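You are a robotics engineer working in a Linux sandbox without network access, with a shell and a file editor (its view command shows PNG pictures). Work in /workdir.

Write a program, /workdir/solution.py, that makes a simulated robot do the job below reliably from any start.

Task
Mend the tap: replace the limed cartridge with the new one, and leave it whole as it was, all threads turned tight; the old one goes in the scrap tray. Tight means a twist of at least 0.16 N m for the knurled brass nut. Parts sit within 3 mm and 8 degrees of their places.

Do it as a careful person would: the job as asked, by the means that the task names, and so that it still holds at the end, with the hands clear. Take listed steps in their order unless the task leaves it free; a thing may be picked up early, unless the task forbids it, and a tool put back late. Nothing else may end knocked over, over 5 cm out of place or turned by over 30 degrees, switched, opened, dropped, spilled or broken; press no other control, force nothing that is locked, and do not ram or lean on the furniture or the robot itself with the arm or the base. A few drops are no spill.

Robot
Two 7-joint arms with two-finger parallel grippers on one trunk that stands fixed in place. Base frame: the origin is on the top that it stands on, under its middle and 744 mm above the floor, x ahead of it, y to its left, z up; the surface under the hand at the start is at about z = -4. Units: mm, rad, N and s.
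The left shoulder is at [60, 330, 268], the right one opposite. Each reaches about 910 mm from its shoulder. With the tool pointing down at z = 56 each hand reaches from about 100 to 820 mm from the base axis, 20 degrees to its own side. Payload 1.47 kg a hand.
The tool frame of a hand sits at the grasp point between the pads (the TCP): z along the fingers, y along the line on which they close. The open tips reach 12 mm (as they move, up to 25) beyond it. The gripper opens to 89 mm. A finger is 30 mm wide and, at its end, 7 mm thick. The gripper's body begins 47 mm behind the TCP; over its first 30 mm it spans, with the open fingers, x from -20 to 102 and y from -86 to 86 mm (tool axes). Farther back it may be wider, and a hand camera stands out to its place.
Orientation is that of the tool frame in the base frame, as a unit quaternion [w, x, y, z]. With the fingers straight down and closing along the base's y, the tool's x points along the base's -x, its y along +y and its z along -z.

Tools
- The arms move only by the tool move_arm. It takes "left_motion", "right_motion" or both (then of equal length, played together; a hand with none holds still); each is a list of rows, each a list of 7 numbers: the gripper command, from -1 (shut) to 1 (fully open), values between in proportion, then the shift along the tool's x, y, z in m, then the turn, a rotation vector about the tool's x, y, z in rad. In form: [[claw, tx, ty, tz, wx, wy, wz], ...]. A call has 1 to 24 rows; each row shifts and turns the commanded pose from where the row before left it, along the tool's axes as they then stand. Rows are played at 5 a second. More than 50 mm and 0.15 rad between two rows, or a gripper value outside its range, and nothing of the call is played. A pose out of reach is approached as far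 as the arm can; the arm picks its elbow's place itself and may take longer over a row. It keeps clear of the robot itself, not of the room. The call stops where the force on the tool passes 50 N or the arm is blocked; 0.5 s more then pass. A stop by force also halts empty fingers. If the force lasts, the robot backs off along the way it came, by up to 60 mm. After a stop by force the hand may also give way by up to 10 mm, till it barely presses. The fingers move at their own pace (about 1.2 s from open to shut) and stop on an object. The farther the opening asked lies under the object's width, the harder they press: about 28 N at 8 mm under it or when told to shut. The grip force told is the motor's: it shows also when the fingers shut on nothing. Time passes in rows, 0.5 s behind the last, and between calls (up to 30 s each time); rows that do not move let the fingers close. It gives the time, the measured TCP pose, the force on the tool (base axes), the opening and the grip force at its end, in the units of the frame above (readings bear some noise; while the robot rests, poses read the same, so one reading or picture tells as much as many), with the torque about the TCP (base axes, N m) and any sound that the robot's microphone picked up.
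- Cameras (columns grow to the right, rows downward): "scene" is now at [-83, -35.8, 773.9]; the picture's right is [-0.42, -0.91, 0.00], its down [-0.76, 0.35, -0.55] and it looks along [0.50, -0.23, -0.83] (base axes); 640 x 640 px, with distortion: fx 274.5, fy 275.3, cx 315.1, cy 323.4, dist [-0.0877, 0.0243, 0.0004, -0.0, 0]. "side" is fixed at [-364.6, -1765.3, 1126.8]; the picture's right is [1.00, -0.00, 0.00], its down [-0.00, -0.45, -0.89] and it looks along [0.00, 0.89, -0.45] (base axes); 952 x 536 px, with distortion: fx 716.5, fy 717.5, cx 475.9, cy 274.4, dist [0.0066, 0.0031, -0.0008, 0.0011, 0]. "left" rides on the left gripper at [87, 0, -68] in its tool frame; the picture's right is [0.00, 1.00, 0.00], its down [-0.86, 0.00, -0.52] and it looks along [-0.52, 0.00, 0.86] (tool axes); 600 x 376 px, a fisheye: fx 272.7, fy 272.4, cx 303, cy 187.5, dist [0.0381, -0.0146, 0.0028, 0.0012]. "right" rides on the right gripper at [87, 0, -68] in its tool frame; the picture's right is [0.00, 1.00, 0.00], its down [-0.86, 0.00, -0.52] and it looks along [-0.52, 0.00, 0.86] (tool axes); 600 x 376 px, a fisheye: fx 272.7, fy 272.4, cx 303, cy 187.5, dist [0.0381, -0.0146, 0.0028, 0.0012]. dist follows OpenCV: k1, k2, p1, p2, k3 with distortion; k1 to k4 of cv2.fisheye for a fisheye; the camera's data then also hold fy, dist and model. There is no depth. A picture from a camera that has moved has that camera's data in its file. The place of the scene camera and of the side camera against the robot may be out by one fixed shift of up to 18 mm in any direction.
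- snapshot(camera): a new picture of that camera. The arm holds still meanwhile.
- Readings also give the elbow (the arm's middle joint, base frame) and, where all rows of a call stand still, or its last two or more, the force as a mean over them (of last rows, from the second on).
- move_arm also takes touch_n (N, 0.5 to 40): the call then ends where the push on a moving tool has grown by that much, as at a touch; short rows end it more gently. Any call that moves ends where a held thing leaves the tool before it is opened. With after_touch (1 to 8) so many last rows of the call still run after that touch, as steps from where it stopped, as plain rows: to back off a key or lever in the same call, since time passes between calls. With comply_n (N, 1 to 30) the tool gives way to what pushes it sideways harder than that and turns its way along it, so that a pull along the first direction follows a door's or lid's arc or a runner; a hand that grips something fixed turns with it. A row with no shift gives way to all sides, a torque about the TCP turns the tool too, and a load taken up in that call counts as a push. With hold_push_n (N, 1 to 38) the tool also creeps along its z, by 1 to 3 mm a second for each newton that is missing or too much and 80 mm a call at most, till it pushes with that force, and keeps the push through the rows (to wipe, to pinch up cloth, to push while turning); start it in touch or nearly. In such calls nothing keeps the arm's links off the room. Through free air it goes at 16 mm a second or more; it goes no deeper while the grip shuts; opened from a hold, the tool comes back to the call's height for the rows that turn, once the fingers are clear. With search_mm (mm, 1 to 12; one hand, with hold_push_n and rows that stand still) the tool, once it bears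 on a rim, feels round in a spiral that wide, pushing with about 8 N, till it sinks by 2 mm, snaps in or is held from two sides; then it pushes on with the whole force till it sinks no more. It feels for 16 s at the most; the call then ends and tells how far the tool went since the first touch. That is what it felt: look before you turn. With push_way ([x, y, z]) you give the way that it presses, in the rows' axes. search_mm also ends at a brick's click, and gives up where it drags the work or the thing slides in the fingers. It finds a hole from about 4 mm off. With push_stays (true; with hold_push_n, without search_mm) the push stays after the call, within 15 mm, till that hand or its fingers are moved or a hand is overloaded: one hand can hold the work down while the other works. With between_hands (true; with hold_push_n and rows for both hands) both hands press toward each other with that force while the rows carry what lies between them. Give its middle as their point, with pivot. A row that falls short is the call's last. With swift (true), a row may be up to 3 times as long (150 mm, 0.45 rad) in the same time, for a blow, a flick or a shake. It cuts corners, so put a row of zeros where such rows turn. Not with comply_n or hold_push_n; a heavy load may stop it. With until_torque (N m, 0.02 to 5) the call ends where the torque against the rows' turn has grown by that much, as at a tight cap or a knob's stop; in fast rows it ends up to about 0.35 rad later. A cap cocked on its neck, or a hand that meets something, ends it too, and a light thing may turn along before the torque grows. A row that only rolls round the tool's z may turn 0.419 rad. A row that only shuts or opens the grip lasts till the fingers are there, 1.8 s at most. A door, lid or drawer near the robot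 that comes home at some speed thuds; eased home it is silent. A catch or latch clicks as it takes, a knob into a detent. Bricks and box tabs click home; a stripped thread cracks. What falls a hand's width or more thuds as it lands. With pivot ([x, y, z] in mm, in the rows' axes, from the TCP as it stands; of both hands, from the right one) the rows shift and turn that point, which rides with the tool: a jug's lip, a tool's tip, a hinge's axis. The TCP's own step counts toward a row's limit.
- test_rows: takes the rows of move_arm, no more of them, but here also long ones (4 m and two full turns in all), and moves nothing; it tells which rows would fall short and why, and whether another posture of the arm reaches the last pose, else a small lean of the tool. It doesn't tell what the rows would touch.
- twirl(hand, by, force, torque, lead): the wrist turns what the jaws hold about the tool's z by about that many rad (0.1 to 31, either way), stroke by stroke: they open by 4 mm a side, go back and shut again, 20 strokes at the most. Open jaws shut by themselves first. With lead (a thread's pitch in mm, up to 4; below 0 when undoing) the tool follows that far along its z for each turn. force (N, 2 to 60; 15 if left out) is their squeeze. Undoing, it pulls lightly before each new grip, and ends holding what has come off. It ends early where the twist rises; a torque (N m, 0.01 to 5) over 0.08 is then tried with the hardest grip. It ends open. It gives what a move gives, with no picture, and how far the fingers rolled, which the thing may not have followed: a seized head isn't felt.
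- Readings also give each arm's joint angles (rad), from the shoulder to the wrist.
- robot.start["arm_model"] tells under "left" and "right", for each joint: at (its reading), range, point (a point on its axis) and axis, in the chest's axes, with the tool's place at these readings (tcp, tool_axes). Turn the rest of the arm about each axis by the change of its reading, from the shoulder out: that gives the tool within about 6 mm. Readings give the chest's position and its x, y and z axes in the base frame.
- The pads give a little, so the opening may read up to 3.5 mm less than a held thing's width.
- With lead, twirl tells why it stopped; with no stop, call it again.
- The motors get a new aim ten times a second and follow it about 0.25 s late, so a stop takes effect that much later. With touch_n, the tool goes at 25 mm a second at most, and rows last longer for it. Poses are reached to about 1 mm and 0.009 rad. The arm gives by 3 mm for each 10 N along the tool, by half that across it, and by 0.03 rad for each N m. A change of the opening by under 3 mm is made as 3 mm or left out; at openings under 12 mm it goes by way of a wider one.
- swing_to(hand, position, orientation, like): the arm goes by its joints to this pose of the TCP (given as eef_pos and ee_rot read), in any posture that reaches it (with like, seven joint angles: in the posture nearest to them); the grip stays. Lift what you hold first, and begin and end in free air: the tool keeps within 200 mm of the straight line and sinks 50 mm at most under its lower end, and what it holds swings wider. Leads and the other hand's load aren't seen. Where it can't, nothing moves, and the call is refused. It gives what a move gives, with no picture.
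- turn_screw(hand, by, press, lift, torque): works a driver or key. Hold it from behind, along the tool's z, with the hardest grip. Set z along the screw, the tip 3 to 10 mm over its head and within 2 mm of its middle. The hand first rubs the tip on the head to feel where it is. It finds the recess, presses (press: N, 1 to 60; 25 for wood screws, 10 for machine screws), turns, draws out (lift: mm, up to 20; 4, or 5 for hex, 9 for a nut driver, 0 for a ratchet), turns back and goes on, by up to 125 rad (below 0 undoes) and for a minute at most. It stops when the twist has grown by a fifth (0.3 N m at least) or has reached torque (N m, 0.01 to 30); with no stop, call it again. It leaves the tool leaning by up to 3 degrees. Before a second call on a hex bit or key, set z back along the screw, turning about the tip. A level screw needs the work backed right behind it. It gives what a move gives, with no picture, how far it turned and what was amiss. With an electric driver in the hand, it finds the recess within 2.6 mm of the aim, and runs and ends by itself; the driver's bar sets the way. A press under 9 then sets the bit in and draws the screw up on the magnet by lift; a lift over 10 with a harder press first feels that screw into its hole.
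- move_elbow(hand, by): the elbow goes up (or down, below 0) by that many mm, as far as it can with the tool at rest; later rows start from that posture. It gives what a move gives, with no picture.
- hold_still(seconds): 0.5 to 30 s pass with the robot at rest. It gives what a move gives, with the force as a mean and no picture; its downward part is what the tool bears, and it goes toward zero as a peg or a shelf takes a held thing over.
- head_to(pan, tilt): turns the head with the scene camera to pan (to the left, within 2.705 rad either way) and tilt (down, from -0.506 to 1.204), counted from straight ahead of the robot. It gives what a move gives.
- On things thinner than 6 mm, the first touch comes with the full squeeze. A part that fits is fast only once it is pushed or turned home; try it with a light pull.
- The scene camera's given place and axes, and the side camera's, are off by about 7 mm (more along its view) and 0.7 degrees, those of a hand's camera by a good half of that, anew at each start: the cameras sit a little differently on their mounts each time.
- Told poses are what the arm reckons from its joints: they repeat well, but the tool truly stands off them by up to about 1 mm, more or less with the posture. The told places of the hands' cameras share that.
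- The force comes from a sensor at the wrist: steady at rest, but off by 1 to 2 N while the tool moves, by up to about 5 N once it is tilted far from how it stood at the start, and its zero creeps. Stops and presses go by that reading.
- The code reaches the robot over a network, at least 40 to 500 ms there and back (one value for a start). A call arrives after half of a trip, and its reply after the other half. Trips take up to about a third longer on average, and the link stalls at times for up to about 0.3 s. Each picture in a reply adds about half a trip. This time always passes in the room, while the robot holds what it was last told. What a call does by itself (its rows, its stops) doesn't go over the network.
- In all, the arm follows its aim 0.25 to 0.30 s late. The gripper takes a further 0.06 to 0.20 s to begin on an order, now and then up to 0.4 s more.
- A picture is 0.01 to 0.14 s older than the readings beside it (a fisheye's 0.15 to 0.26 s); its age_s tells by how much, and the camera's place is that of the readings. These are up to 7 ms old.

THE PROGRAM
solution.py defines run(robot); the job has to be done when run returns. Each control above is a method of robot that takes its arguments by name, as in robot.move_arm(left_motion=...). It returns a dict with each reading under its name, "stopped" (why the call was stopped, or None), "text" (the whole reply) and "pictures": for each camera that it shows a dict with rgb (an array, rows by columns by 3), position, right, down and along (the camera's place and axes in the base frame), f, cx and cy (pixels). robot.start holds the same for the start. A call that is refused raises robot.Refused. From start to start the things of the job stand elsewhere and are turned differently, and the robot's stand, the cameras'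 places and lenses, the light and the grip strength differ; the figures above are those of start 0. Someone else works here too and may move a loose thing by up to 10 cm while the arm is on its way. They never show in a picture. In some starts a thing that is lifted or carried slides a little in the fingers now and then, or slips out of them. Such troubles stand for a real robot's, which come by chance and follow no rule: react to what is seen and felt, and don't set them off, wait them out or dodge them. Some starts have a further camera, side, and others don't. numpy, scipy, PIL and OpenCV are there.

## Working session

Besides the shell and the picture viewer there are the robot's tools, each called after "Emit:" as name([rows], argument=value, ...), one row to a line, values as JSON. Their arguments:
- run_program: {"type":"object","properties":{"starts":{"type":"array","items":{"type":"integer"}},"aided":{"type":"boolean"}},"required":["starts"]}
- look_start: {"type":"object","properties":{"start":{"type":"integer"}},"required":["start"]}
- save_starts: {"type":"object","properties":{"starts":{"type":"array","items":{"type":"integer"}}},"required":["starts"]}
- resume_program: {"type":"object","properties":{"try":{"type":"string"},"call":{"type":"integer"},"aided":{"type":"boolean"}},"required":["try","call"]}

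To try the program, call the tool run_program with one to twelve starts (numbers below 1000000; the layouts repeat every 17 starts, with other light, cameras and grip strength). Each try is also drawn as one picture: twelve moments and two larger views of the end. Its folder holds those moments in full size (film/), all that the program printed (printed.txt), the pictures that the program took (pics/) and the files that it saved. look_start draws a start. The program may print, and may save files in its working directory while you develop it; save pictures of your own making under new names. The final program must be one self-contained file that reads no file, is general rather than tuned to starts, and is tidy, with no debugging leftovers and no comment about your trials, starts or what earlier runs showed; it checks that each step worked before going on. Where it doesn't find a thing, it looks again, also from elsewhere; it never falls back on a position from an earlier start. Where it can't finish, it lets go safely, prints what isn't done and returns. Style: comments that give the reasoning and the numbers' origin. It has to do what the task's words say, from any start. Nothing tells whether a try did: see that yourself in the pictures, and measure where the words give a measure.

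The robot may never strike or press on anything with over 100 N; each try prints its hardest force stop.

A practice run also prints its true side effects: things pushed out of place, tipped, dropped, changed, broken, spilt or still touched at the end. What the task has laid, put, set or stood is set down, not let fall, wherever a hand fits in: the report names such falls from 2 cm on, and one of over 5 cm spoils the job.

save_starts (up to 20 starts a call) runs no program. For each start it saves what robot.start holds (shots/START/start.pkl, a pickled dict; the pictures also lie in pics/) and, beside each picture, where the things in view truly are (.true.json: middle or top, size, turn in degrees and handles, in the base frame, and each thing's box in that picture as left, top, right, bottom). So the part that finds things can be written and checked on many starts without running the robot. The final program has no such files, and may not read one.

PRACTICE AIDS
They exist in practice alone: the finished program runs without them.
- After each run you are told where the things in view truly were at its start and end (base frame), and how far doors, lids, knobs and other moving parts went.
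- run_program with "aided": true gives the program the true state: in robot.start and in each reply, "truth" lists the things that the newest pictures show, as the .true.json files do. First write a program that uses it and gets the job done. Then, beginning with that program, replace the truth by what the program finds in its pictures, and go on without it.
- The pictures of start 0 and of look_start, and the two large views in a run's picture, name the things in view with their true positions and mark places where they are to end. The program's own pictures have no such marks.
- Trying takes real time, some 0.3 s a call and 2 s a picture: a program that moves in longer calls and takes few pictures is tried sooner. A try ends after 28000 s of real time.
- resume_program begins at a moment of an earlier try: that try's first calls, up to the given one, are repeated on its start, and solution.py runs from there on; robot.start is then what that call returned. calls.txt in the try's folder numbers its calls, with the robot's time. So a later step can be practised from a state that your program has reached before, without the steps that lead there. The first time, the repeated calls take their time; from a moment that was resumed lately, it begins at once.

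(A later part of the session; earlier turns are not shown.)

```bash
cd /workdir; cat dev/p1b.py
```

```text
# ---------------------------------------------------------------- finding things

SEEN = 0.42          # likeness from which a thing counts as found; its surroundings reach about 0.35
CONFIRMED = 0.34     # enough where it is expected or nothing else is; bare mat reaches about 0.15


def ramp(value, none, full):
    return np.clip((value - none) / (full - none), 0, 1)


def tint_map(rgb, tint):
    """How well, from 0 to 1, each pixel fits a colour. Ratios of channels outlast light and shade."""
    red, green, blue = np.moveaxis(np.log((rgb + 8) / 84), -1, 0)   # the mat's green is about 0
    warm, cold = red - green, blue - green                          # the mat's are -0.3 and -0.05
    return np.float32(np.prod({
        "red": [ramp(warm, 0.45, 0.75)],
        "blue": [ramp(cold, 0.12, 0.3), ramp(cold - warm, 0.4, 0.7)],
        "brass": [ramp(cold, -0.25, -0.6), ramp(warm, -0.2, -0.05), ramp(warm, 0.8, 0.55)],
        "black": [ramp(warm - 0.45 * green, -0.15, 0.12), ramp(green, 0.35, -0.1), ramp(warm, 0.5, 0.3)],
        "chrome": [ramp(np.maximum(warm, 0.3 * green - 0.3), -0.2, -0.1), ramp(warm, 0.25, 0.12),
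                   ramp(abs(cold), 0.4, 0.25), ramp(green, -0.8, -0.4)],
        "lime": [ramp(warm, -0.15, -0.02), ramp(warm, 0.8, 0.5), ramp(green, -0.7, -0.3)],
    }[tint], axis=0))


def circle(radius):
    return level(np.arange(24) * np.pi / 12) * radius


def oblong(start, end, half_width):
    return np.array([[start, -half_width, 0], [end, -half_width, 0],
                     [end, half_width, 0], [start, half_width, 0]], float)


class Shape:
    """The edges of a thing made of upright prisms (outline, low, high), with holes (radius, height).

    An edge is kept as points, each with its direction and the two faces that meet there.
    """

    def __init__(self, prisms, holes=(), tinted_to=np.inf):
        edges, self.solids = [], []

        def add(start, end, face, other_face, out):
            count = max(round(norm(end - start) / 6), 1)
            edges.extend((start + (end - start) * (step + 0.5) / count, end - start, face, other_face, out)
                         for step in range(count))

        for outline, low, high in prisms:
            ends = np.roll(outline, -1, axis=0)
            walls = unit(np.cross(ends - outline, UP))
            limits = np.r_[np.sum(walls * outline, axis=1), high, -low]
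            self.solids.append((np.vstack([walls, UP, -UP]), limits))
            for start, end, wall, last_wall in zip(outline, ends, walls, np.roll(walls, 1, axis=0)):
                add(start + UP * low, end + UP * low, wall, -UP, wall - UP)
                add(start + UP * high, end + UP * high, wall, UP, wall + UP)
                add(start + UP * low, start + UP * high, wall, last_wall, wall + last_wall)
        for radius, height in holes:
            face, rim = (UP if height else -UP), circle(radius)
            for start, end in zip(rim, np.roll(rim, -1, axis=0)):
                add(start + UP * height, end + UP * height, face, 0 * face, -start)
        self.points, self.along, self.face, self.other_face, self.out = map(np.array, zip(*edges))
        self.sharp = np.sum(self.face * self.other_face, axis=1) < 0.5
        self.tinted = self.points[:, 2] <= tinted_to
        self.middle = UP * self.points[:, 2].max() / 2

    def edges_seen(self, view, feet, axes):
        """The edge points that show at each pose: its number, pixel, way out, and if on the outline."""
        eye = np.einsum("nij,ni->nj", axes, view.pos - feet)
        one, other = (eye @ face.T > np.sum(face * self.points, axis=1)
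                      for face in (self.face, self.other_face))
        pose, edge = np.nonzero((one != other) | (one & self.sharp))
        out = unit(np.cross(self.along[edge], eye[pose] - self.points[edge]))
        out *= np.sign(np.sum(out * self.out[edge], axis=1, keepdims=True))
        # Where one prism stands before or behind another, a ray just beside the edge hits the thing.
        for normals, limits in self.solids if len(self.solids) > 1 else ():
            beside = self.points[edge] + 1.5 * out
            pace = (eye[pose] - beside) @ normals.T + 1e-9
            crossing = (limits - beside @ normals.T) / pace
            enters, leaves = np.where(pace < 0, crossing, -9), np.where(pace > 0, crossing, 9)
            free = enters.max(axis=1) > leaves.min(axis=1)
            pose, edge, out = pose[free], edge[free], out[free]
        pixels, beside = (view.project(feet[pose] + np.einsum("nij,nj->ni", axes[pose], points))
                          for points in (self.points[edge], self.points[edge] + out))
        return pose, pixels, unit(beside - pixels), (one != other)[pose, edge] & self.tinted[edge]


@dataclass(eq=False)
class Thing:
    """The tray or a part of the tap, as measured. Its own heights count from its foot."""
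    name: str
    shape: Shape
    tint: str
    rests: list          # the ways in which it can lie, but for its heading; the proper one first
    radius: float
    height: float
    width: float = 0     # across the place where it is gripped
    tips: float = 0      # height of the fingertips in that grip
    seat: float = 0      # height of its foot on the whole tap
    meets: float = 0     # height of its foot where it first has to fit closely
    straddle: float = 0  # opening at which the fingertips bear on its top and miss the stem
    push: float = 0      # force that it may take to go home
    at: np.ndarray = None                                         # where its foot was last known to be
    axes: np.ndarray = field(default_factory=lambda: np.eye(3))   # z up its axis, x along an arm

    @property
    def hold(self):
        """Height of the TCP over the foot in the grip."""
        return self.tips + tip_reach(self.width)

    @property
    def gape(self):
        return self.width + GAPE

    @property
    def way(self):
        return heading(self.axes[:, 0])

    @property
    def middle(self):
        return self.at + self.axes @ self.shape.middle

    @property
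    def points(self):
        return self.at + self.shape.points @ self.axes.T

    def steady(self, opening):
        """The tilt up to which its weight is over its foot; none if it is held by foot and top."""
        return 0 if abs(opening - self.height) < 3 else min(2.2 * self.radius / self.height, 0.75)


def likeness(views, thing, feet, axes, blur=1.0):
    """How well a thing at each pose explains the pictures: about 0.1 where it isn't, 0.6 where it is.

    Half is for contrast across its edges, half for its colour being inside its outline and not outside.
    """
    sums = np.zeros((2, 3, len(feet)))
    for view in views:
        pose, pixels, out, outline = thing.shape.edges_seen(view, feet, axes)
        step = norm(view.sample(pixels - out * blur) - view.sample(pixels + out * blur), axis=1)
        inside, outside = (view.sample(pixels + out * side * (blur + 1.5), view.tint(thing.tint))
                           for side in (-1, 1))
        seen = view.shows(pixels)
        # A step of 25 grey levels, well over the pictures' grain, counts half.
        cues = (step / (step + 25), np.ones(len(pose))), (inside - outside, outline)
        sums += [[np.bincount(pose, edges * weights, len(feet)) for weights in (value * seen, seen, 1)]
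                 for value, edges in cues]
    # Hidden edges don't count against a pose so long as half of them show.
    return np.mean(sums[:, 0] / np.maximum(sums[:, 1], 0.5 * sums[:, 2]), axis=0)


def fit(views, thing, rest, middle, reach, swing, floor=None, play=0.0, tilt=0.0):
    """The likeliest pose near a guess, as (likeness, foot, axes), by ever closer random tries.

    Its middle may be off by reach and its heading by swing. It lies on a floor, turned like
    rest; or its height may be off by play, and it may lean by tilt.
    """
    shape, dice = thing.shape, np.random.default_rng(0)
    rise = -((shape.points - shape.middle) @ rest[2]).min()
    spread = np.array([reach, reach, play, tilt, tilt, swing])
    brood = max(10 * (np.count_nonzero(spread) - 2), 5)
    tries = [*middle, 0, 0, 0] + dice.uniform(-1, 1, (40 * brood, 6)) * spread
    for scatter in (5, 4, 3, 2.2, 1.5, 1, 0.6, 0.4, 0.2, 0):
        tries[:, 2] = (floor(tries[:, :3], thing) + rise if floor else
                       np.clip(tries[:, 2], middle[2] - play, middle[2] + play))
        axes = turn(flat(tries[:, 3:])) @ turn(tries[:, 3:] * UP) @ rest
        feet = tries[:, :3] - axes @ shape.middle
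        merit = likeness(views, thing, feet, axes, 1 + 0.4 * scatter)
        best = tries[np.argsort(-merit)[:10]]
        steps = dice.normal(size=(10 * brood, 6)) * np.minimum(
            spread, np.array([1, 1, 1, 0.04, 0.04, 0.08 * scatter]) * scatter)
        # Half of the tries keep their heading, so that a good one isn't lost while the place is sought.
        steps[::2, 5] *= 0.1
        tries = np.vstack([best, np.repeat(best, brood, axis=0) + steps])
    return merit.max(), feet[merit.argmax()], axes[merit.argmax()]


def patches(views, thing, around, possible, count=6):
    """The possible places within 280 mm of a point where the pictures agree best on the thing's colour."""
    cell = 4.0
    ticks = np.arange(-70, 71) * cell
    height = 0.7 * min(thing.height, 2 * thing.radius)   # inside it, however it lies
    grid = around + UP * height + ticks[:, None, None] * [1, 0, 0] + ticks[:, None] * [0, 1, 0]
    seen = [view.shows(view.project(grid)) for view in views]
    colour = [view.sample(view.project(grid), view.tint(thing.tint)) for view in views]
    colour = np.sum(np.multiply(colour, seen), axis=0) / np.maximum(np.sum(seen, axis=0), len(views) / 2)
    size = int(2 * thing.radius / cell) | 1
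    merit = cv2.blur(colour, (size, size)) - cv2.blur(colour, (2 * size + 1, 2 * size + 1))
    merit *= possible(grid)
    for _ in range(count):
        place = grid[np.unravel_index(merit.argmax(), merit.shape)]
        merit[norm(grid - place, axis=2) < thing.radius + 15] = 0
        yield place
        if merit.max() < 0.05:
            break
```

```bash
cd /workdir; cat dev/p2.py
```

```text
# ---------------------------------------------------------------- the bench

STEM_TOP = 138.4     # the highest point of the tap without its lever
LEAFLET = 150.0      # its foot is at least this far behind the tap, just beyond the board
FEET = np.array([[0, 0], [60, -330], [60, 330]])   # of trunk and arms, up to 160 mm wide
WAYS = np.vstack([circle(1), UP])
LEANS = np.vstack([circle(angle)[::6] for angle in np.arange(0, 1.25, 0.05)])   # as rotation vectors


def best_first(entries):
    return sorted(entries, key=lambda entry: -entry[0])


def bounds(points):
    """A convex block around points and under them, as how far they reach along each of WAYS."""
    return (points @ WAYS.T).max(axis=0)


def righting(up, load, hand, goal=0.0, most=1.25):
    """The lean of the tool that brings its load's tilt nearest to a goal, and the angle then lacking.

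    All is in the tool's axes. The hand has to stay over the load's lowest point: barely at the tips,
    and by more farther back, where its shape is known less well.
    """
    vectors = np.vstack([LEANS, np.cross(UP, up)])
    vectors = vectors[norm(vectors, axis=1) < most + 0.01]
    verticals = -turn(vectors)[:, 2]
    lacking = abs(np.arccos(np.clip(verticals @ up, -1, 1)) - goal)
    heights = verticals @ load.T
    margins = 0.12 * (hand[:, 2].max() - hand[:, 2])
    spare = (verticals @ hand.T - margins).min(axis=1) - heights.min(axis=1)
    on_end = np.ptp(heights, axis=1) > np.ptp(load @ up) + 28   # so a lever would fall from high up
    best = np.argmin(lacking + 0.1 * norm(vectors, axis=1) - np.minimum(spare, 0) + 2 * on_end)
    return turn(vectors[best]), lacking[best]


class Bench:
    """Where things are, and where that leaves room for the hand.

    Merits of places and poses count in mm of room; the other terms weigh a wish against that.
    """

    def __init__(self):
        self.tap = None       # the tap's axis at the board's top
        self.facing = None    # heading from the spout's mouth to the tap and on to the leaflet
        self.bare = []        # views from before any part came off the tap
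        self.used = []        # places chosen before for setting a part down
        upright, on_side, inverted = (turn([angle, 0, 0]) for angle in (0, np.pi / 2, np.pi))
        any_way = [upright, on_side, inverted]
        # A loose lever tips till the end of its arm bears.
        tipped = [lean(0, 0.23), upright, lean(0, 0.11) @ on_side, lean(0, 0.11) @ on_side.T, inverted]
        # The shapes are a little smaller than the parts where those have rounded edges.
        lever = Shape([(circle(15.5), 0, 24.5), (oblong(10, 74, 7.7), 14.5, 23.5)])
        cover = Shape([(circle(26.5), 0, 42)], [(10, 44), (24, 0)])
        nut = Shape([(circle(22.5), 0, 35.5)], [(9.5, 35.5), (18.5, 0)])
        ring = Shape([(circle(14.5), 0, 11)], [(9, 11), (9, 0)])
        cartridge = Shape([(circle(14.5), 0, 34), (circle(8.5), 34, 54), (circle(5), 54, 78)], tinted_to=54)
        self.lever = Thing("lever", lever, "black", tipped, 16, 25,
                           width=32, tips=2.5, seat=119.5, meets=STEM_TOP, push=44)
        self.cover = Thing("cover", cover, "chrome", any_way, 28, 44,
                           width=56, tips=10, seat=70, meets=109, straddle=28, push=36)
        self.nut = Thing("nut", nut, "brass", any_way, 23.5, 36,
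                         width=47, tips=5, seat=73, meets=105, straddle=28)
        self.ring = Thing("ring", ring, "red", any_way[:2], 14.5, 11,
                          width=29, tips=1.2, seat=94, meets=114, straddle=22, push=5)
        self.limed = Thing("limed cartridge", cartridge, "lime", any_way[:2], 15, 78.4,
                           width=30, tips=15, seat=60, meets=84)
        self.new = Thing("new cartridge", cartridge, "blue", any_way[:2], 15, 78.4,
                         width=18, tips=35.5, seat=60, meets=84, push=25)
        self.tray = Thing("scrap tray", Shape([(oblong(-54, 54, 54), 0, 25)]), "red", [upright], 55, 25)
        self.things = [self.lever, self.cover, self.nut, self.ring, self.limed, self.new, self.tray]

    @property
    def axes(self):
        return turn(UP * self.facing)

    def place(self, local):
        """The point that lies so far behind the tap, to its left and over the board."""
        return self.tap + np.asarray(local) @ self.axes.T

    def local(self, points):
        return (points - self.tap) @ self.axes

    def on_tap(self, point):
        return norm(flat(point - self.tap)) < 30 and point[2] > self.tap[2] + 50

    def on_mat(self, points):
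        return np.all(abs(self.local(points)[:, :2] - [TAP_OFF, 0]) < MAT[::-1] + 3)

    def in_tray(self, points):
        return abs((points - self.tray.at) @ self.tray.axes)[..., :2].max(axis=-1) < self.tray.radius + 1

    def possible(self, points):
        """Where a loose thing could be: the robot's dark feet and the leaflet's drawings look like parts."""
        from_feet = abs(points[..., None, :2] - FEET).max(axis=-1).min(axis=-1)
        return (from_feet > 90) & (points[..., 0] > 0) & (self.local(points)[..., 0] < LEAFLET + 60)

    def floor(self, points, thing):
        """Height of what a thing would lie on at these points: table, board, tap plate or tray."""
        back, left, _ = self.local(points).T
        # A thing on the table has its middle well outside the board, so 8 mm are allowed for error.
        height = np.where((abs(left) < 308) & (abs(back - TAP_OFF) < 138), 0, -12)
        height = self.tap[2] + np.where(np.maximum(abs(back), abs(left)) < 52, 8, height)
        if thing is self.tray or self.tray.at is None:
            return height
        return np.where(self.in_tray(points), self.tray.at[2] + 4, height)

    # ------------------------------------------------------------ room for the hand

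    def blocks(self, skip):
        """All that stands about, but for one thing."""
        solids = [circle(80) + [60, y, 330] for y in (-330, 330)] + [circle(70) + UP * 900]   # the robot
        solids += map(self.place, (circle(29) + UP * 84,                 # the tap's body
                                   oblong(-102, 0, 12) + UP * 62,        # its spout
                                   oblong(-50, 50, 50) + UP * 8,         # its plate
                                   circle(15) + [-25, 260, 14]))         # a small block on the board
        solids += [self.place(oblong(-15, 15, 15) + stop) for stop in oblong(-45, 45, 45) + UP * 8]
        solids += [thing.points for thing in self.things if thing is not skip and thing.at is not None]
        return np.array([bounds(points) for points in solids])

    def depth(self, points):
        """How far behind the tap the foot of the leaning leaflet has to be to leave room for points."""
        back, _, up = self.local(points).T
        return np.minimum(back - 0.45 * up, 405 - up).max()   # over its top, 255 mm high, anything fits

    def room(self, points, blocks, leaflet=LEAFLET):
        """Least distance of points from blocks and from the leaflet."""
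        from_blocks = ((points @ WAYS.T)[:, None] - blocks).max(axis=2).min()
        return min(from_blocks, 0.9 * (leaflet - self.depth(points)))

    def grip_room(self, part, foot, yaws):
        """The room that the hand has, at each of these yaws, for gripping a part that stands at a place."""
        points, blocks = hand_points(part.gape), self.blocks(part)
        return np.array([self.room(foot + UP * part.hold + points @ down(yaw).T, blocks) for yaw in yaws])

    def lies_free(self, thing, points, gap):
        """Whether a thing at these points is on the mat, and so near nothing that it might lean on it."""
        return self.on_mat(points) and self.room(points, self.blocks(thing)) > gap

    def free_places(self, hand, other):
        """Places on the mat where a hand could set its load down, each with its merit, the best first."""
        blocks, places = self.blocks(hand.load), []
        for local in product(range(-80, 101, 20), range(-240, 241, 20), [0]):
            place = self.place(local)
            free = self.room(place[None], blocks) - hand.load.radius
            if NEAR + 10 < hand.span(place) < FAR - 20 and free > 20:
                # A part that may topple or roll needs mat around it; and the other arm needs room.
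                edge = MAT[1] - abs(local[0] - TAP_OFF)
                cramp = max(0, 270 - other.span(place), 270 - norm(flat(other.pos - place)))
                if self.local(hand.shoulder)[0] > LEAFLET:   # stretched out, the arm would be low over it
                    cramp = max(cramp, hand.span(place) - (FAR - 100))
                again = sum(norm(place - old) < 30 for old in self.used)
                places.append((0.5 * min(free, 55) + 0.15 * min(edge, 70) - 0.03 * norm(local)
                               - 0.5 * cramp - 10 * again, place))
        return best_first(places)

    def parking_poses(self, hand, other):
        """Poses of the tool that set its load on the mat, the best first: upright, or else on its side."""
        part, load = hand.load, hand.load_points()
        up, fingers = hand.grasp[1] @ part.rests[0][2], closing_points(hand.opening)
        blocks, places = self.blocks(part), self.free_places(hand, other)

        def rated(some_places, leaning, on_side):
            for merit, place in some_places:
                yaws = hand.yaws(place)
                merit += 15 * np.mean(self.grip_room(part, place, yaws) > 15)
                for yaw in yaws:
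                    axes = down(yaw) @ leaning
                    pos = hand.pos_to_set(place, axes)
                    points = pos + load @ axes.T
                    room = min(self.room(pos + fingers @ axes.T, blocks), self.room(points, blocks) - 10)
                    if room > 0 and self.on_mat(points) and hand.suits(pos, axes):
                        # The next grip stands it up if the hand camera can be raised over its top end.
                        then = down(heading(-axes @ up), 0.4)
                        ready = (on_side and hand.suits(pos, then)
                                 and self.room(pos + fingers @ then.T, blocks) > 0)
                        turning = abs(wrap(yaw - yaw_of(hand.axes)))
                        yield merit + min(room, 30) + 20 * ready - 3 * turning, pos, axes

        for goal, most in product((0, np.pi / 2), (1.25, 0.7, 0.35)):
            leaning, lacking = righting(up, load, fingers, goal, most)
            if goal or lacking < part.steady(hand.opening):
                for first in range(0, len(places), 25):   # in lots, as the first mostly does
                    for pose in best_first(rated(places[first:first + 25], leaning, goal > 0)):
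                        yield pose[1:]

    def rescue_grips(self, hand, part):
        """Ways to grip a part that lies anyhow: the point, the part's width there, the yaws that suit."""
        top, either_way = part.axes[:, 2], np.array([0, np.pi])
        # High on the part, so that the fingers' corners are off the mat when it stands again.
        point = part.at + top * min(0.62 * part.height, 25)
        if part is not self.lever:
            if abs(top[2]) > 0.99:
                return [(point, 2 * part.radius, hand.yaws(point)[::2])]
            along = heading(top) + either_way
            # What has rolled up against something can still be taken by its ends.
            by_ends = [(part.middle, part.height, along + np.pi / 2)] if abs(top[2]) < 0.2 else []
            return [(point, 2 * part.radius, along)] + by_ends
        along = part.way + either_way
        arm = [part.at + part.axes @ [reach, 0, 19] for reach in (62, 40)]   # 15 mm wide and 9 mm thick
        if abs(top[2]) < 0.5:
            # Held by the flats of its arm, it lets the hand lean farthest.
            return [(end + UP * 2, 9, along) for end in arm] + [(part.middle, part.height, along)]
        by_hub = [(point, part.width, np.r_[along, along - 0.4, along + 0.4])]
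        # On its back it has to be turned about its arm.
        across = [(part.at, part.width, along + np.pi / 2)] if top[2] < 0 else []
        return by_hub + [(end, 15, along) for end in arm] + across

    def grip_flaws(self, part, point, width, pos, axes):
        """What speaks against a grip: that it is shallow or skew, or can't stand the part up."""
        shallow = max((point - pos) @ axes[:, 2] - tip_reach(width) + 10, 0)
        skew = np.arcsin(min(abs(axes[:, 1] @ part.axes[:, 2]), 1))
        flaws = 0.6 * shallow + (width + 30) * min(skew, np.pi / 2 - skew)
        if part is self.limed:   # it may lie in the tray
            return flaws
        up = part.axes @ part.rests[0][2] @ axes
        _, lacking = righting(up, (part.points - pos) @ axes, closing_points(width))
        return flaws + 8 * lacking + 8 * (lacking > part.steady(width) - 0.06)

    def rescue_poses(self, hand, part):
        """Poses of the tool for those grips, each with its width, the best first.

        Leaning one way now and the other way to set the part down, the hand gives it a quarter turn.
        """
        blocks, points, poses = self.blocks(part), part.points, []
        leaflet = max(LEAFLET, self.depth(points))
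        if points[:, 2].min() < self.tap[2] - 4:   # it reaches down to the table, so the board is in the way
            blocks = np.vstack([blocks, bounds(self.place(oblong(TAP_OFF - 130, TAP_OFF + 130, 300)))])
        for point, width, yaws in self.rescue_grips(hand, part):
            fingers = closing_points(width)
            for yaw, pitch, roll, aside, rise in product(
                    yaws, (-0.4, -0.2, 0, 0.4, 0.8), (0, -0.3, 0.3), (0, -7, 7), (0, 4)):
                axes = down(yaw, pitch) @ turn([roll, 0, 0])
                pos = point + axes @ [aside, 0, 10 - tip_reach(width)]
                # The tips stay over what the part lies on, and over a lever's arm that runs under them.
                along, across, _ = abs((points - point) @ down(yaw)).T
                under = max([points[:, 2].min(), *points[(along < 20) & (across > width / 2 + 3), 2]])
                too_low = max(under + 1.5 - pos[2] - (fingers @ axes[2]).min(), 0)
                pos += axes[:, 2] / axes[2, 2] * (too_low + rise)
                room = self.room(pos + fingers @ axes.T, blocks, leaflet)
                # Hand and blocks are modelled a few mm too large, and a touch stops the hand.
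                if room > -8 and hand.suits(pos, axes):
                    strain = np.abs([pitch, roll, aside, hand.twist(pos, axes)]) @ [3, 15, 0.3, 0.3]
                    flaws = self.grip_flaws(part, point, width, pos, axes)
                    poses.append((min(room, 6) + 3 * min(room, 0) - strain - flaws, pos, axes, width))
        return [pose[1:] for pose in best_first(poses)]

    # ------------------------------------------------------------ what the pictures show

    def tap_solids(self):
        return [self.place(np.vstack([outline + UP * low, outline + UP * high])) for outline, low, high
                in ((circle(28), 8, 114), (circle(6), 114, STEM_TOP), (oblong(-100, 0, 11), 30, 60))]

    def spot(self, views, thing, rest, place, reach, swing=np.pi):
        """The likeliest pose (likeness, foot, axes) of a loose thing that lies so near a place."""
        for view in views:
            view.hide(self.tap_solids())
        round_from_above = thing not in (self.lever, self.tray) and abs(rest[2, 2]) > 0.9
        return fit(views, thing, rest, place, reach, 0 if round_from_above else swing, self.floor)

    def spot_on_tap(self, views, part, reach=3.0):
        """The likeliest pose of a part that is straight on the tap, anywhere on its way down it."""
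        for view in views:
            view.hide([])
        middle = self.tap + UP * (part.seat + part.meets) / 2 + part.shape.middle
        return fit(views, part, np.eye(3), middle, reach, np.pi if part is self.lever else 0,
                   play=(part.meets - part.seat) / 2 + 7)

    def sighting(self, views, thing, around):
        """The likeliest pose of a thing anywhere in the views, however it may lie."""
        def weigh(merit, foot, axes):
            # What looked the same before the part came off is something else.
            if thing not in (self.new, self.tray):
                merit -= max(likeness(self.bare, thing, foot[None], axes[None])[0] - 0.2, 0)
            # On the bare mat there is nothing to mistake it for.
            merit += (SEEN - CONFIRMED) * self.lies_free(thing, foot[None], 30)
            return merit * self.possible(foot), foot, axes

        for view in views + self.bare:
            view.hide(self.tap_solids())
        guesses = product(thing.rests, patches(views, thing, flat(around) + UP * self.tap[2], self.possible))
        reach = max(16.0, thing.height / 3)   # a cartridge's colour is at one end of it
        lying = best_first(weigh(*self.spot(views, thing, *guess, reach)) for guess in guesses)[0]
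        if thing is self.tray:
            return lying
        (_, foot, axes), middle = lying, thing.shape.middle
        # With more freedom any pose fits better: by up to 0.07 for its lean and 0.04 for its height.
        poses = [lying]
        if not self.lies_free(thing, foot + thing.shape.points @ axes.T, 8):
            merit, *pose = fit(views, thing, axes, foot + axes @ middle, 5, 0.2, play=14, tilt=0.6)
            poses.append(weigh(merit - 0.11, *pose))
        poses.append(self.spot_on_tap(views, thing))
        # It may also be cocked on the stem, or wedged in the neck.
        for rest, reach in ((np.eye(3), 10), (thing.rests[-1], 25)):
            perch = self.tap + UP * (thing.meets + 10 + abs(rest[2] @ middle))
            merit, *pose = fit(views, thing, rest, perch, reach, np.pi, play=30, tilt=0.6)
            poses.append((merit - 0.07, *pose))
        return best_first(poses)[0]

    def is_bare(self, view, points):
        """Whether the mat is still bare under those of the points that hang low over it."""
        view.hide(self.tap_solids() + [thing.points for thing in self.things if thing.at is not None])
        local = self.local(points)
        back, left, up = local.T
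        on_green = ((abs(back - TAP_OFF) < MAT[1] - 6) & (abs(left) < 240)
                    & (np.maximum(abs(back), abs(left)) > 70))
        pixels = view.project(self.place(flat(local[on_green & (up < 80)])))
        return np.sum(view.shows(pixels) & ~is_mat(view.sample(pixels))) < 4
```

```bash
cd /workdir; cat dev/p3.py | head -340
```

```text
# ---------------------------------------------------------------- the job

LEAD = 2.0           # of the nut's thread
STROKE = 4.4         # of the wrist's last joint, which ends at 3.05 rad either way
TIGHT = 0.26         # N m: well over the 0.16 asked for, and under the 0.3 that undoing takes


class Job:
    def __init__(self, robot):
        self.rig, self.bench = Rig(robot), Bench()
        self.hand, self.other = Hand(self.rig, "left"), Hand(self.rig, "right")
        self.mount = np.zeros(6)   # how the working hand's camera is off its told pose
        self.lever_way = None      # where the lever pointed at the start
        self.rescues = []          # poses in which a fallen part was reached for
        self.missed = []           # things that a look did not show at their places

    # ------------------------------------------------------------ moving about

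    def rest(self, hand):
        """Ahead of its own shoulder the hand is clear of the work and of the room beside it."""
        pos = np.array([310.0, 430.0 * hand.sign, 380.0])
        hand.go(pos, down(hand.easy_yaw(pos) + np.clip(hand.twist(), -2.2, 2.2)), within=40)

    def over_tap(self, height):
        return self.bench.tap + UP * height

    def tap_axes(self, twist):
        return down(self.hand.easy_yaw(self.bench.tap) + twist)

    def lever_axes(self):
        """Tool axes over the tap with the jaws beside the lever's arm."""
        twist = wrap(self.bench.lever.way - self.hand.easy_yaw(self.bench.tap))
        return self.tap_axes(min(twist, wrap(twist + np.pi), key=abs))

    def way_over(self, pos, axes):
        """Poses that lead straight up and then across to over a place, with all above the tap."""
        hand, bench = self.hand, self.bench
        # Turned while it leans far, the tool would wind up the wrist; so it goes across upright.
        first, last = (down(yaw_of(end)) if end[2, 2] > -0.88 else end for end in (hand.axes, axes))
        points = np.vstack([hand_points(hand.opening)] + ([hand.load_points()] if hand.load else []))
        hanging = -min((points @ frame[2]).min() for frame in (hand.axes, first, last, axes))
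        tap_top = hand.load.meets if hand.load in (bench.limed, bench.new) else STEM_TOP
        perched = [part.points[:, 2].max() for part in bench.things if part.at is not None]
        clearance = 28 if hand.load else 14   # a load may slide down by the length of the pads
        height = max([bench.tap[2] + tap_top] + perched) + clearance + hanging
        here, there = (flat(end) + UP * max(height, end[2]) for end in (hand.pos, pos))
        way = [(hand.pos, hand.axes), (here, hand.axes), (here, first), (there, last), (there, axes)]
        return [pose for before, pose in zip(way, way[1:-1])
                if min(apart(before, pose), apart(pose, way[-1])) > 3] + way[-1:]

    def go_over(self, pos, axes, within=5.0):
        """With a load at half pace, so that it wouldn't fly far if it slipped."""
        hand = self.hand
        *way, end = self.way_over(pos, axes)
        pace = 25 if hand.load else 45
        for pose in way:
            hand.go(*pose, step=0.6 * pace, within=max(within, 5))
        hand.play(hand.rows([end], pace))
        if hand.wound_up():
            self.unwind(end, pace)
        if apart((hand.pos, hand.axes), end) > within:
            hand.go(*end, step=pace, within=within)

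    def unwind(self, pose, pace):
        """A detour along the board: a wound-up arm falls short, and its low elbow may sweep the leaflet."""
        hand, (pos, axes) = self.hand, pose
        print('UNWIND', hand.read("joint angles"), hand.pos) #D
        upright, height = down(yaw_of(axes)), self.bench.local(pos)[2] + 20
        spots = self.bench.place([[0, left, height] for left in range(-300, 301, 20)])
        hand.go(min(spots, key=lambda spot: abs(hand.span(spot) - UPRIGHT) + 0.1 * norm(spot - pos)),
                upright, pace, within=40)
        with suppress(Trouble):   # if the swing is refused, the job goes on as it is
            hand.unwind()
        print('UNWOUND', hand.read("joint angles"), hand.pos) #D
        hand.go(pos, upright, pace, within=40)

    def reachable(self, poses, complaint, failed=()):
        """The first of the poses that the arm can get to and away from, and is near none that failed."""
        for pose in poses:
            pos, axes = pose[:2]
            back = pos - axes[:, 2] * 70
            in_and_out = [(point, axes) for point in (pos, back, back + UP * 110)]
            if all(apart(pose, old) > 11 for old in failed):
                if self.hand.can_reach(self.way_over(pos, axes) + in_and_out):
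                    return pose
                failed = [*failed, pose]
        raise Trouble(complaint)

    # ------------------------------------------------------------ looking

    def look(self):
        hand = self.hand
        solids = finger_points(hand.opening) + ([hand.load_points()] if hand.load else [])
        in_front = [hand.pos + points @ hand.axes.T for points in solids]
        return View(self.rig.picture(hand.side), self.mount, in_front)

    def look_from(self, point, twist):
        """A view with the hand as near a point as its reach allows."""
        hand = self.hand
        span = hand.span(point)
        point = point + level(hand.easy_yaw(point)) * (span - np.clip(span, NEAR - 20, FAR - 40))
        if not hand.load:
            hand.grip(OPEN)
        self.go_over(point, down(hand.easy_yaw(point) + twist), within=40)
        return self.look()

    def look_around(self, point):
        """Views of a point from four sides, with the hand over the board, clear of leaflet and trunk."""
        bench = self.bench
        # Closer over a part on the tap, the arm's error of 1 mm would set the views at odds.
        height = np.clip(bench.local(point)[2] + 130, 195, 250) if bench.on_tap(point) else 195
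        point = bench.place(np.clip(bench.local(point), [-70, -200, height], [110, 200, height]))
        side = np.copysign(1, self.hand.twist())
        return [self.look_from(point, side * twist) for twist in (2.0, 0.7, -0.6, -1.9)]

    def locate_tap(self):
        """Calibrate the camera on the mat's rim; the lever then shows the tap's axis and its front."""
        bench, lever = self.bench, self.bench.lever
        bench.tap, facing, self.mount, fitted = calibrate(bench.bare, bench.tap, bench.facing)
        merit, lever.at, lever.axes = bench.spot_on_tap(bench.bare, lever, reach=TAP_OFF + 5)
        print('CAL', bench.tap, facing, self.mount, fitted, merit, lever.at) #D
        bench.tap[:2] = lever.at[:2]
        bench.facing = facing if np.cos(lever.way - facing) < 0 else facing + np.pi
        return fitted > 250 and merit > CONFIRMED   # about 600 points of the rim are in view

    def measure_tap(self):
        """Choose the hand, and let it see and feel where the tap is. False if it isn't there."""
        bench = self.bench
        ends = bench.place([[0, -170, 0], [0, 170, 0]])
        self.hand, self.other = sorted((self.hand, self.other), key=lambda hand: hand.span(ends).max())
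        hand = self.hand
        self.rest(self.other)
        # Only views from different places and heights tell a turn of the camera on its mount
        # from a shift, and from a turn of the board.
        side = np.copysign(1, hand.twist())
        bench.bare = [self.look_from(bench.place([0, left, height]), side * twist) for left, height, twist
                      in ((0, 330, 2.0), (0, 205, 0.7), (140, 280, 0.2), (-140, 280, -0.6), (0, 205, -1.9))]
        if not self.locate_tap():
            return False
        # They can't tell its height on the mount from the board's: that takes a touch on the lever.
        hand.grip(0)
        top = bench.lever.height + tip_reach(0)
        hand.go(bench.lever.at + UP * (top + 30), self.lever_axes())
        felt = hand.touch_down(55)
        bench.tap[2] = hand.pos[2] - top - bench.lever.seat
        hand.shift(UP * (14 if felt else 55))
        return felt and self.locate_tap()

    def survey(self):
        """Find the mat by the head's camera, at need with arms aside and head turned; then all else."""
        bench, views = self.bench, []
        for pan in (None, 0.0, 0.7, -0.7):
            if pan is not None:
                self.rest(self.hand)
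                self.rest(self.other)
                self.rig.do("head_to", pan=pan, tilt=0.95)
            views.append(View(self.rig.picture("scene")))
            green_share, bench.tap, bench.facing = find_mat(views)
            if green_share > 0.55 and self.measure_tap():
                break
        else:
            raise Trouble("the tap is not to be seen on its board")
        self.lever_way = bench.lever.way
        for part in (bench.lever, bench.cover, bench.nut, bench.ring, bench.limed):
            part.at = self.over_tap(part.seat)
        for thing in (bench.tray, bench.new):
            if not self.recognise(thing, bench.bare, bench.tap):
                self.find(thing, bench.tap)

    def recognise(self, thing, views, around):
        merit, foot, axes = self.bench.sighting(views, thing, around)
        self.hand.seen('SIGHT', thing, merit, foot, axes) #D
        if merit > SEEN:
            thing.at, thing.axes = foot, axes
        return merit > SEEN

    def find(self, thing, around):
        """Seek a thing around a point, then from both ends of the board; from afar, look again closely."""
        for point in (around, *self.bench.place([[0, 170, 0], [0, -170, 0]])):
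            if self.recognise(thing, self.look_around(point), point):
                near = norm(flat(thing.at - point)) < 90
                if near or self.recognise(thing, self.look_around(thing.at), thing.at):
                    return
        raise Trouble(f"the {thing.name} is nowhere to be seen")

    def still_there(self, thing, view):
        """Whether a loose thing lies about as it did; if so, its place is brought up to date."""
        merit, foot, axes = self.bench.spot([view], thing, thing.axes, thing.middle, reach=8, swing=0.3)
        self.hand.seen('still', thing, merit, foot, axes) #D
        # Chrome that mirrors the mat is faint in a single view, so less is asked after each miss.
        if merit < CONFIRMED * 0.8 ** self.missed.count(thing):
            self.missed.append(thing)
            return False
        thing.at, thing.axes = foot, axes
        return True

    def way_is_free(self, view, points):
        """Whether the mat is bare under points; if not, something was moved, and all is looked at anew."""
        bench = self.bench
        if bench.is_bare(view, points):
            return True
        print('RETRY not bare') #D
        here = self.hand.pos
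        views = self.look_around(here)
        for thing in bench.things:
            # Things are moved by 100 mm at most.
            if thing.at is not None and not bench.on_tap(thing.at) and norm(flat(thing.at - here)) < 200:
                self.recognise(thing, views, here)
        return False

    # ------------------------------------------------------------ taking off the tap

    def seize(self, part, axes, height=None):
        """Grip a part on the tap. Giving way then centres the hand along the jaws' line."""
        hand = self.hand
        pos = self.over_tap(self.bench.local(part.at)[2] + part.hold if height is None else height)
        if abs(hand.opening - part.gape) > 4:
            hand.grip(part.gape)
        if norm(hand.pos - pos) > 25:
            self.go_over(self.over_tap(182), axes)
        elif norm(hand.axes - axes) > 0.1:
            hand.go(hand.pos, axes)
        hand.creep(pos, axes)
        hand.tare()
        hand.take(part, part.width)
        hand.relax()
        jaws = flat(hand.axes[:, 1])
        self.bench.tap += jaws * ((hand.pos - self.bench.tap) @ jaws)

    def pop_off(self, part):
        """The lever and the cover snap on and let go at a pull just under the tap's weight."""
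        hand = self.hand
        if part is self.bench.lever:
            self.seize(part, self.lever_axes())
        else:
            # Two grips at right angles tell the tap's axis by feel, better than the camera does.
            side = np.copysign(1, hand.twist())
            self.seize(part, self.tap_axes(side * 1.2))
            hand.release()
            self.seize(part, self.tap_axes(side * (1.2 - np.pi / 2)))
        hand.shift(UP * 9)   # past the snap, with the arm's give
        hand.say('POP', part, 'body') #D

    def unscrew(self, nut):
        """Its thread is three turns long, which takes five strokes."""
        hand = self.hand
        rise = LEAD * STROKE / (2 * np.pi)
        for stroke in range(9):
            self.seize(nut, self.tap_axes(-STROKE / 2), nut.seat + nut.hold + min(stroke * rise, 6))
            hand.roll(STROKE, rise)
            # A trial lift takes 5 N on the thread and only the nut's weight off it.
            hand.shift(UP * 3)
            hand.say('stroke', nut) #D
            if hand.force[2] > -2.5:
                hand.shift(UP * 3)
                if hand.force[2] > -2.5:
                    return
            hand.relax()
            hand.release()
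            hand.roll(-STROKE)
        raise Trouble("the nut does not come off its thread")

    def twist_out(self, cartridge):
        """Its seal holds more than the tap weighs, but slides at a light pull while it is turned."""
        hand = self.hand
        # First half way, which bares more of its body for the grip that carries it.
        for goal in (cartridge.seat + 10, cartridge.meets + 3):
            if hand.load:
                hand.release()
            foot = self.bench.local(cartridge.at)[2]
            tips = max(foot + cartridge.tips, cartridge.meets + 2)   # over the tap's neck
            self.seize(cartridge, self.tap_axes(-1.8), tips + tip_reach(cartridge.width))
            end, way = hand.pos[2] + goal - foot, 1
            for _ in range(30):
                if hand.pos[2] > end:
                    break
                way = -np.sign(hand.twist()) if abs(hand.twist()) > 1.7 else way
                # The rise keeps the pull at 11 N; the tap weighs 14 N or more.
                hand.roll(0.5 * way, np.clip(0.4 * (hand.force[2] + 11), -2, 3), step=0.17)
                hand.say('twist', cartridge, 'body') #D
            else:
                raise Trouble(f"the {cartridge.name} does not come out")
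            hand.relax()

    def lift_clear(self):
        """Lift the load off the tap. Were the tap hanging on, its weight would show within a few mm."""
        hand, part = self.hand, self.hand.load
        if hand.force[2] > -6:
            hand.shift(UP * 5)
        if hand.force[2] < -6:
            hand.relax()
            hand.release()
            raise Trouble(f"the {part.name} does not come off the tap")
        self.go_over(hand.pos, hand.axes)
        hand.say('off', part, 'body') #D

    def take_off(self, part):
        bench = self.bench
        if part in (bench.lever, bench.cover):
            self.pop_off(part)
        elif part is bench.nut:
            self.unscrew(part)
        elif part is bench.ring:
            self.seize(part, self.tap_axes(np.clip(self.hand.twist(), -1.5, 1.5)))
        else:
            self.twist_out(part)
        self.lift_clear()

    # ------------------------------------------------------------ setting down and picking up

    def set_down(self, pos, axes):
        """From over the place, and gently from the height of the tallest loose thing on."""
        hand, part = self.hand, self.hand.load
        hand.go(pos + UP * 85, axes, step=25)
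        hand.creep(pos + UP * 12, axes)
        if not hand.touch_down(90, step=2):
            raise Trouble(f"the {part.name} found nothing to stand on")
        hand.say('down', part) #D
        hand.release()
        hand.go(hand.pos - axes[:, 2] * (part.height - part.tips + 25), step=20, within=15)

    def park(self, part):
        """Set a part down on the mat, at a place that a look shows to be free."""
        hand, bench = self.hand, self.bench
        for last_choice in (False, False, True):
            pos, axes = self.reachable(bench.parking_poses(hand, self.other),
                                       f"there is no room on the mat for the {part.name}")
            bench.used.append(flat(pos) + UP * bench.tap[2])
            self.go_over(pos, axes)
            points = np.vstack([hand.load_points(), *finger_points(part.gape)])
            if last_choice or self.way_is_free(self.look(), pos + points @ axes.T):
                break
        self.set_down(pos, axes)

    def tray_pose(self):
        """The tool's pose for setting its load in the tray; at the ends of the arm's reach it leans."""
        hand, tray = self.hand, self.bench.tray.at
        span, out = hand.span(tray), hand.easy_yaw(tray) + np.pi
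        nearer = np.clip(np.clip(span, NEAR + 30, FAR - 30) - span, -9, 9)
        # The wrist is about 330 mm over the load's foot.
```

```bash
cd /workdir; cat dev/p3.py | tail -n +341
```

```text
        axes = down(out + np.pi, np.arcsin((span + nearer - np.clip(span + nearer, NEAR, FAR)) / 330))
        return hand.pos_to_set(tray + level(out) * nearer + UP * 4, axes), axes

    def scrap(self, part):
        bench = self.bench
        self.go_over(*self.tray_pose())
        if not self.still_there(bench.tray, self.look()):
            self.find(bench.tray, bench.tray.at)
        self.go_over(*self.tray_pose())
        self.set_down(*self.tray_pose())
        part.axes = part.rests[0]
        if not self.seen_scrapped():
            raise Trouble(f"the {part.name} is not in the tray")

    def put_away(self, part):
        (self.scrap if part is self.bench.limed else self.park)(part)

    def seen_scrapped(self):
        """Look whether the limed cartridge is in the tray; either of them may have been moved."""
        bench = self.bench
        view = self.look_from(bench.tray.at + UP * 200, 0)
        for thing in (bench.tray, bench.limed):
            if not self.still_there(thing, view):
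                self.find(thing, thing.at)
        return self.scrapped(bench.limed)

    def grip_yaws(self, part):
        """Yaws for gripping a standing part: if there is room, two at right angles, which centre it."""
        hand, bench = self.hand, self.bench
        if part is bench.lever:
            def ease(side):
                twists = wrap(side + np.array([part.way - hand.easy_yaw(part.at),
                                               self.lever_way - hand.easy_yaw(bench.tap)]))
                return min(bench.grip_room(part, part.at, [part.way + side])[0], 8) - 8 * abs(twists).max()
            return [part.way + max((0, np.pi), key=ease)]
        yaws = hand.yaws(part.at)
        rooms = bench.grip_room(part, part.at, yaws)
        pairs = np.minimum(rooms[:-8], rooms[8:])
        best = np.argmax(np.minimum(pairs, 25) - 0.1 * abs(np.arange(15) - 7))
        return [yaws[best], yaws[best + 8]] if pairs[best] > 4 else [yaws[np.argmax(rooms)]]

    def pick_up(self, part):
        """Grip a standing part as it is to go on, after a look from above and one at the last moment."""
        hand = self.hand
        tip = turn(np.cross(UP, part.axes[:, 2]))
        fingers = np.vstack(finger_points(part.gape)) - UP * part.hold
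        for looked_anew in (False, True):
            axes = tip @ down(self.grip_yaws(part)[0])
            hand.grip(part.gape)
            self.go_over(part.at, axes)
            view = self.look()
            if not self.still_there(part, view):
                raise Trouble(f"the {part.name} is not where it was")
            if looked_anew or self.way_is_free(view, part.at + fingers @ axes.T):
                break
        hand.creep(part.at - axes[:, 2] * (part.height + tip_reach(part.gape) + 25), axes)
        if not self.still_there(part, self.look()):
            raise Trouble(f"the {part.name} is not where it was")
        pos = part.at - axes[:, 2] * part.hold
        for yaw in self.grip_yaws(part):
            if hand.load:
                hand.release()
            axes = tip @ down(yaw)
            hand.go(pos + axes[:, 2] * ((hand.pos - pos) @ axes[:, 2]), axes)
            hand.creep(pos, axes)
            hand.take(part, part.width)

    def rescue(self, part):
        """Move a fallen part to a free place, and turn it toward upright as far as one grip can."""
        hand = self.hand
        pos, axes, width = self.reachable(self.bench.rescue_poses(hand, part),
                                          f"the hand can't get at the {part.name}", self.rescues)
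        self.rescues.append((pos, axes))
        hand.grip(width + GAPE)
        self.go_over(pos, axes)
        hand.creep(pos, axes)
        hand.tare()
        hand.take(part, width)
        hand.relax()
        self.lift_clear()
        self.put_away(part)

    # ------------------------------------------------------------ putting on the tap

    def ease_in(self, limit, spin=0.0):
        """Push in small steps and give way sideways, up to a force. True if the part went on."""
        hand = self.hand
        start = hand.pos[2]
        for _ in range(14):
            if hand.force[2] > limit or hand.pos[2] < start - 4:
                break
            push = flat(hand.force) * hand.GIVE - UP * 1.3
            hand.play([hand.row(hand.axes.T @ push, UP * spin)])
            hand.say('  ease') #D
        return hand.pos[2] < start - 4

    def feed_on(self, part, axes):
        """Lower a part onto the tap till it rests near its seat; where it catches, try beside."""
        hand = self.hand
        home = self.over_tap(part.seat + part.hold)
        self.go_over(home, axes, within=1.0)
        hand.say('over', part) #D
        hand.touch_down(hand.pos[2] - self.over_tap(part.meets + 8 + part.hold)[2], step=3)
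        # The parts have about 1 mm of play, so these cover 3 mm to all sides.
        around = [level(angle) * radius for radius, count in ((1.3, 4), (2.5, 8))
                  for angle in np.arange(count) * 2 * np.pi / count]
        for offset in [np.zeros(3)] + around:
            hand.go(flat(home + axes @ offset) + UP * hand.pos[2], axes, within=0.5)
            hand.tare()
            for _ in range(4):
                hand.shift(UP * (home[2] - 2 - hand.pos[2]), 1.2, touch_n=2.5)
                hand.say(f'TOUCH {part.name} gap {hand.pos[2] - home[2]:.1f} off {offset.round(1)}', part) #D
                # Seal, thread and snaps begin within 13 mm of the seat; rims are 19 mm or more over it.
                if hand.pos[2] < home[2] + 13:
                    return
                if part is self.bench.new:   # its seal takes a firm push and a turn
                    if self.ease_in(12, 0.1):
                        return
                    break
                if not self.ease_in(4):
                    break
            hand.relax()
            hand.shift(UP * 2.5)
        raise Trouble(f"the {part.name} does not go onto the tap")

    def press_home(self, part):
        """Let go, press on the part's top with the fingertips, and tell by the height if it is home."""
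        hand = self.hand
        hand.relax()
        hand.release()
        home = self.over_tap(part.seat + part.height + tip_reach(part.straddle))
        above = 32 if part is self.bench.new else 14   # more than it may still stand proud
        hand.go(home + UP * above, step=15, within=0.8)
        hand.grip(part.straddle)
        if not hand.touch_down(above + 4):
            raise Trouble(f"the {part.name} is not to be felt on the tap")
        for _ in range(30):
            if hand.force[2] > part.push - 1 or "snap" in self.rig.reading["text"]:
                break
            hand.shift(flat(hand.force) * 0.1 - UP * min(2.5, 0.4 * (part.push - hand.force[2]) + 0.3))
        proud = hand.pos[2] - home[2]
        hand.say(f'HOME {part.name} {proud:.1f}', part) #D
        hand.relax()
        hand.go(self.over_tap(190), step=20)
        if not -4 < proud < 2:   # 3 mm are allowed, less 1 mm for the arm's error
            raise Trouble(f"the {part.name} sits {proud:.1f} mm off its place")

    def screw_on(self, nut):
        """Long strokes till it turns stiffly, then small steps till the wrist reads the twist for tight."""
        hand = self.hand
        rise = LEAD * STROKE / (2 * np.pi)
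        for stroke in range(1, 10):
            hand.shift(-UP * 1.0)
            stiff = not hand.roll(-STROKE, -rise, step=0.2, until_torque=0.12)
            hand.say('screw', nut) #D
            hand.release()
            if stiff:
                break
            hand.roll(STROKE)
            self.seize(nut, self.tap_axes(STROKE / 2), nut.seat + nut.hold + max(6.5 - stroke * rise, 0))
        self.seize(nut, self.tap_axes(max(hand.twist(), -1.0)), nut.seat + nut.hold)
        zero = hand.read("moment")[2]
        for _ in range(30):
            hand.roll(-0.04)
            hand.say('tighten', nut) #D
            if hand.read("moment")[2] - zero >= TIGHT:
                return
        raise Trouble("the nut does not come tight")

    def aim_lever(self):
        """Its round hub turns a little in the grip; shut on its flat arm, the jaws set it straight."""
        hand, lever = self.hand, self.bench.lever
        hand.relax()
        hand.release()
        # The arm is 15 mm wide and begins 14 mm over the foot; 55 mm out, the fingers are past the hub.
        hand.creep(self.over_tap(lever.seat + 12 + tip_reach(15)) + level(self.lever_way) * 55, hand.axes)
        hand.take(lever, 15)

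    def check_lever(self):
        lever = self.bench.lever
        self.hand.grip(OPEN)
        merit, lever.at, lever.axes = self.bench.spot_on_tap([self.look()], lever)
        self.hand.seen('AIM', lever, merit, lever.at, lever.axes); print('AIMED', np.degrees(wrap(lever.way - self.lever_way))) #D
        # Five of the eight degrees allowed; the rest is for the camera's error and the tap's play.
        if abs(wrap(lever.way - self.lever_way)) > np.radians(5):
            raise Trouble("the lever does not point as it did")

    def put_on(self, part):
        bench = self.bench
        if part is bench.lever:
            axes = down(yaw_of(turn(UP * self.lever_way) @ self.hand.grasp[1].T))
        else:
            axes = self.tap_axes(STROKE / 2 if part is bench.nut else np.clip(self.hand.twist(), -0.6, 1.5))
        self.feed_on(part, axes)
        if part is bench.nut:
            self.screw_on(part)
        elif part is bench.lever:
            self.aim_lever()
        self.press_home(part)
        if part is bench.lever:
            self.check_lever()

    # ------------------------------------------------------------ the steps, and making good

    def let_go(self):
        """After a step has failed: park what the hand still carries, open it and take it up."""
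        hand = self.hand
        # Fingers that lost their part take a second to shut.
        self.rig.do("hold_still", seconds=1.5)
        if hand.load and hand.opening < 6:
            hand.release()
        if hand.load:
            # The part may have slid down in the fingers, so it is taken to hang lower from now on.
            foot, held, _ = hand.grasp
            hand.grasp = (foot - 12 * hand.axes[2], held, hand.opening)
            if self.bench.on_tap(hand.pos):
                self.lift_clear()
            self.put_away(hand.load)
        hand.grip(hand.opening + 8)
        self.go_over(hand.pos, down(yaw_of(hand.axes)), within=40)

    def at_hand(self, part):
        """Whether a part is straight on the tap, or stands free on the mat with room to grip it."""
        bench, upright = self.bench, part.axes[2, 2]   # a cosine; a loose lever's is 0.97
        if bench.on_tap(part.at):
            return upright > 0.99 and norm(flat(part.at - bench.tap)) < 7
        return (upright > 0.9 and bench.lies_free(part, part.points, 3)
                and bench.grip_room(part, part.at, self.grip_yaws(part)).min() > 2)

    def recover(self, part):
        """Find out where a part is, and stand it up on the mat unless it is at hand or done with."""
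        self.let_go()
        for _ in range(5):
            self.find(part, part.at)
            if self.scrapped(part) or self.at_hand(part):
                return
            self.rescue(part)
        raise Trouble(f"the {part.name} does not stand up")

    def scrapped(self, part):
        return part is self.bench.limed and self.bench.in_tray(part.points).all()

    def move(self, part, deliver, tries=10):
        """Take a part from wherever it is and deliver it; if that goes wrong, make good and start over."""
        for number in range(tries):
            try:
                if number:
                    self.recover(part)
                loose = not self.bench.on_tap(part.at)
                if self.scrapped(part) or loose and deliver == self.park:
                    return
                (self.pick_up if loose else self.take_off)(part)
                return deliver(part)
            except Trouble as trouble:
                if number == tries - 1:
                    raise
                print(f"Trying again: {trouble}.")
                self.hand.say('RETRY', part) #D

    def take_out_limed(self):
        limed = self.bench.limed
        try:
            self.move(limed, self.scrap)
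        except Trouble as trouble:
            # With the old cartridge out but astray, the tap can still be made whole.
            if self.hand.load or self.bench.on_tap(limed.at):
                raise
            print(f"Going on although {trouble}.")

    def tidy_up(self):
        if not self.seen_scrapped():
            self.recover(self.bench.limed)
            self.move(self.bench.limed, self.scrap)

    def steps(self):
        bench = self.bench
        outer = [bench.lever, bench.cover, bench.nut, bench.ring]
        return {"find the tap": self.survey,
                **{f"take off the {part.name}": partial(self.move, part, self.park) for part in outer},
                "take out the limed cartridge": self.take_out_limed,
                **{f"put on the {part.name}": partial(self.move, part, self.put_on)
                   for part in [bench.new] + outer[::-1]},
                "see that the limed cartridge is in the tray": self.tidy_up}

    def withdraw(self):
        """Whatever the hand still holds is lowered till it bears, and the hand goes up clear."""
        hand = self.hand
        part, hand.load = hand.load, None
        if part and hand.opening > 6:
            hand.touch_down(250, step=3)
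        hand.grip(hand.opening + GAPE)
        hand.go(flat(hand.pos) + UP * max(hand.pos[2], 300), within=60)


def succeeds(step):
    try:
        step()
    except Trouble as trouble:
        print(f"Stopped: {trouble}.")
        return False
    return True


def run(robot):
    job = Job(robot)
    steps = job.steps()
    undone = list(dropwhile(lambda name: succeeds(steps[name]), steps))
    succeeds(job.withdraw)
    if undone:
        print("Not done:", ", ".join(undone))
    else:
        print("The tap is mended and whole, and the limed cartridge is in the scrap tray.")
    print('\n'*3000) #D
```

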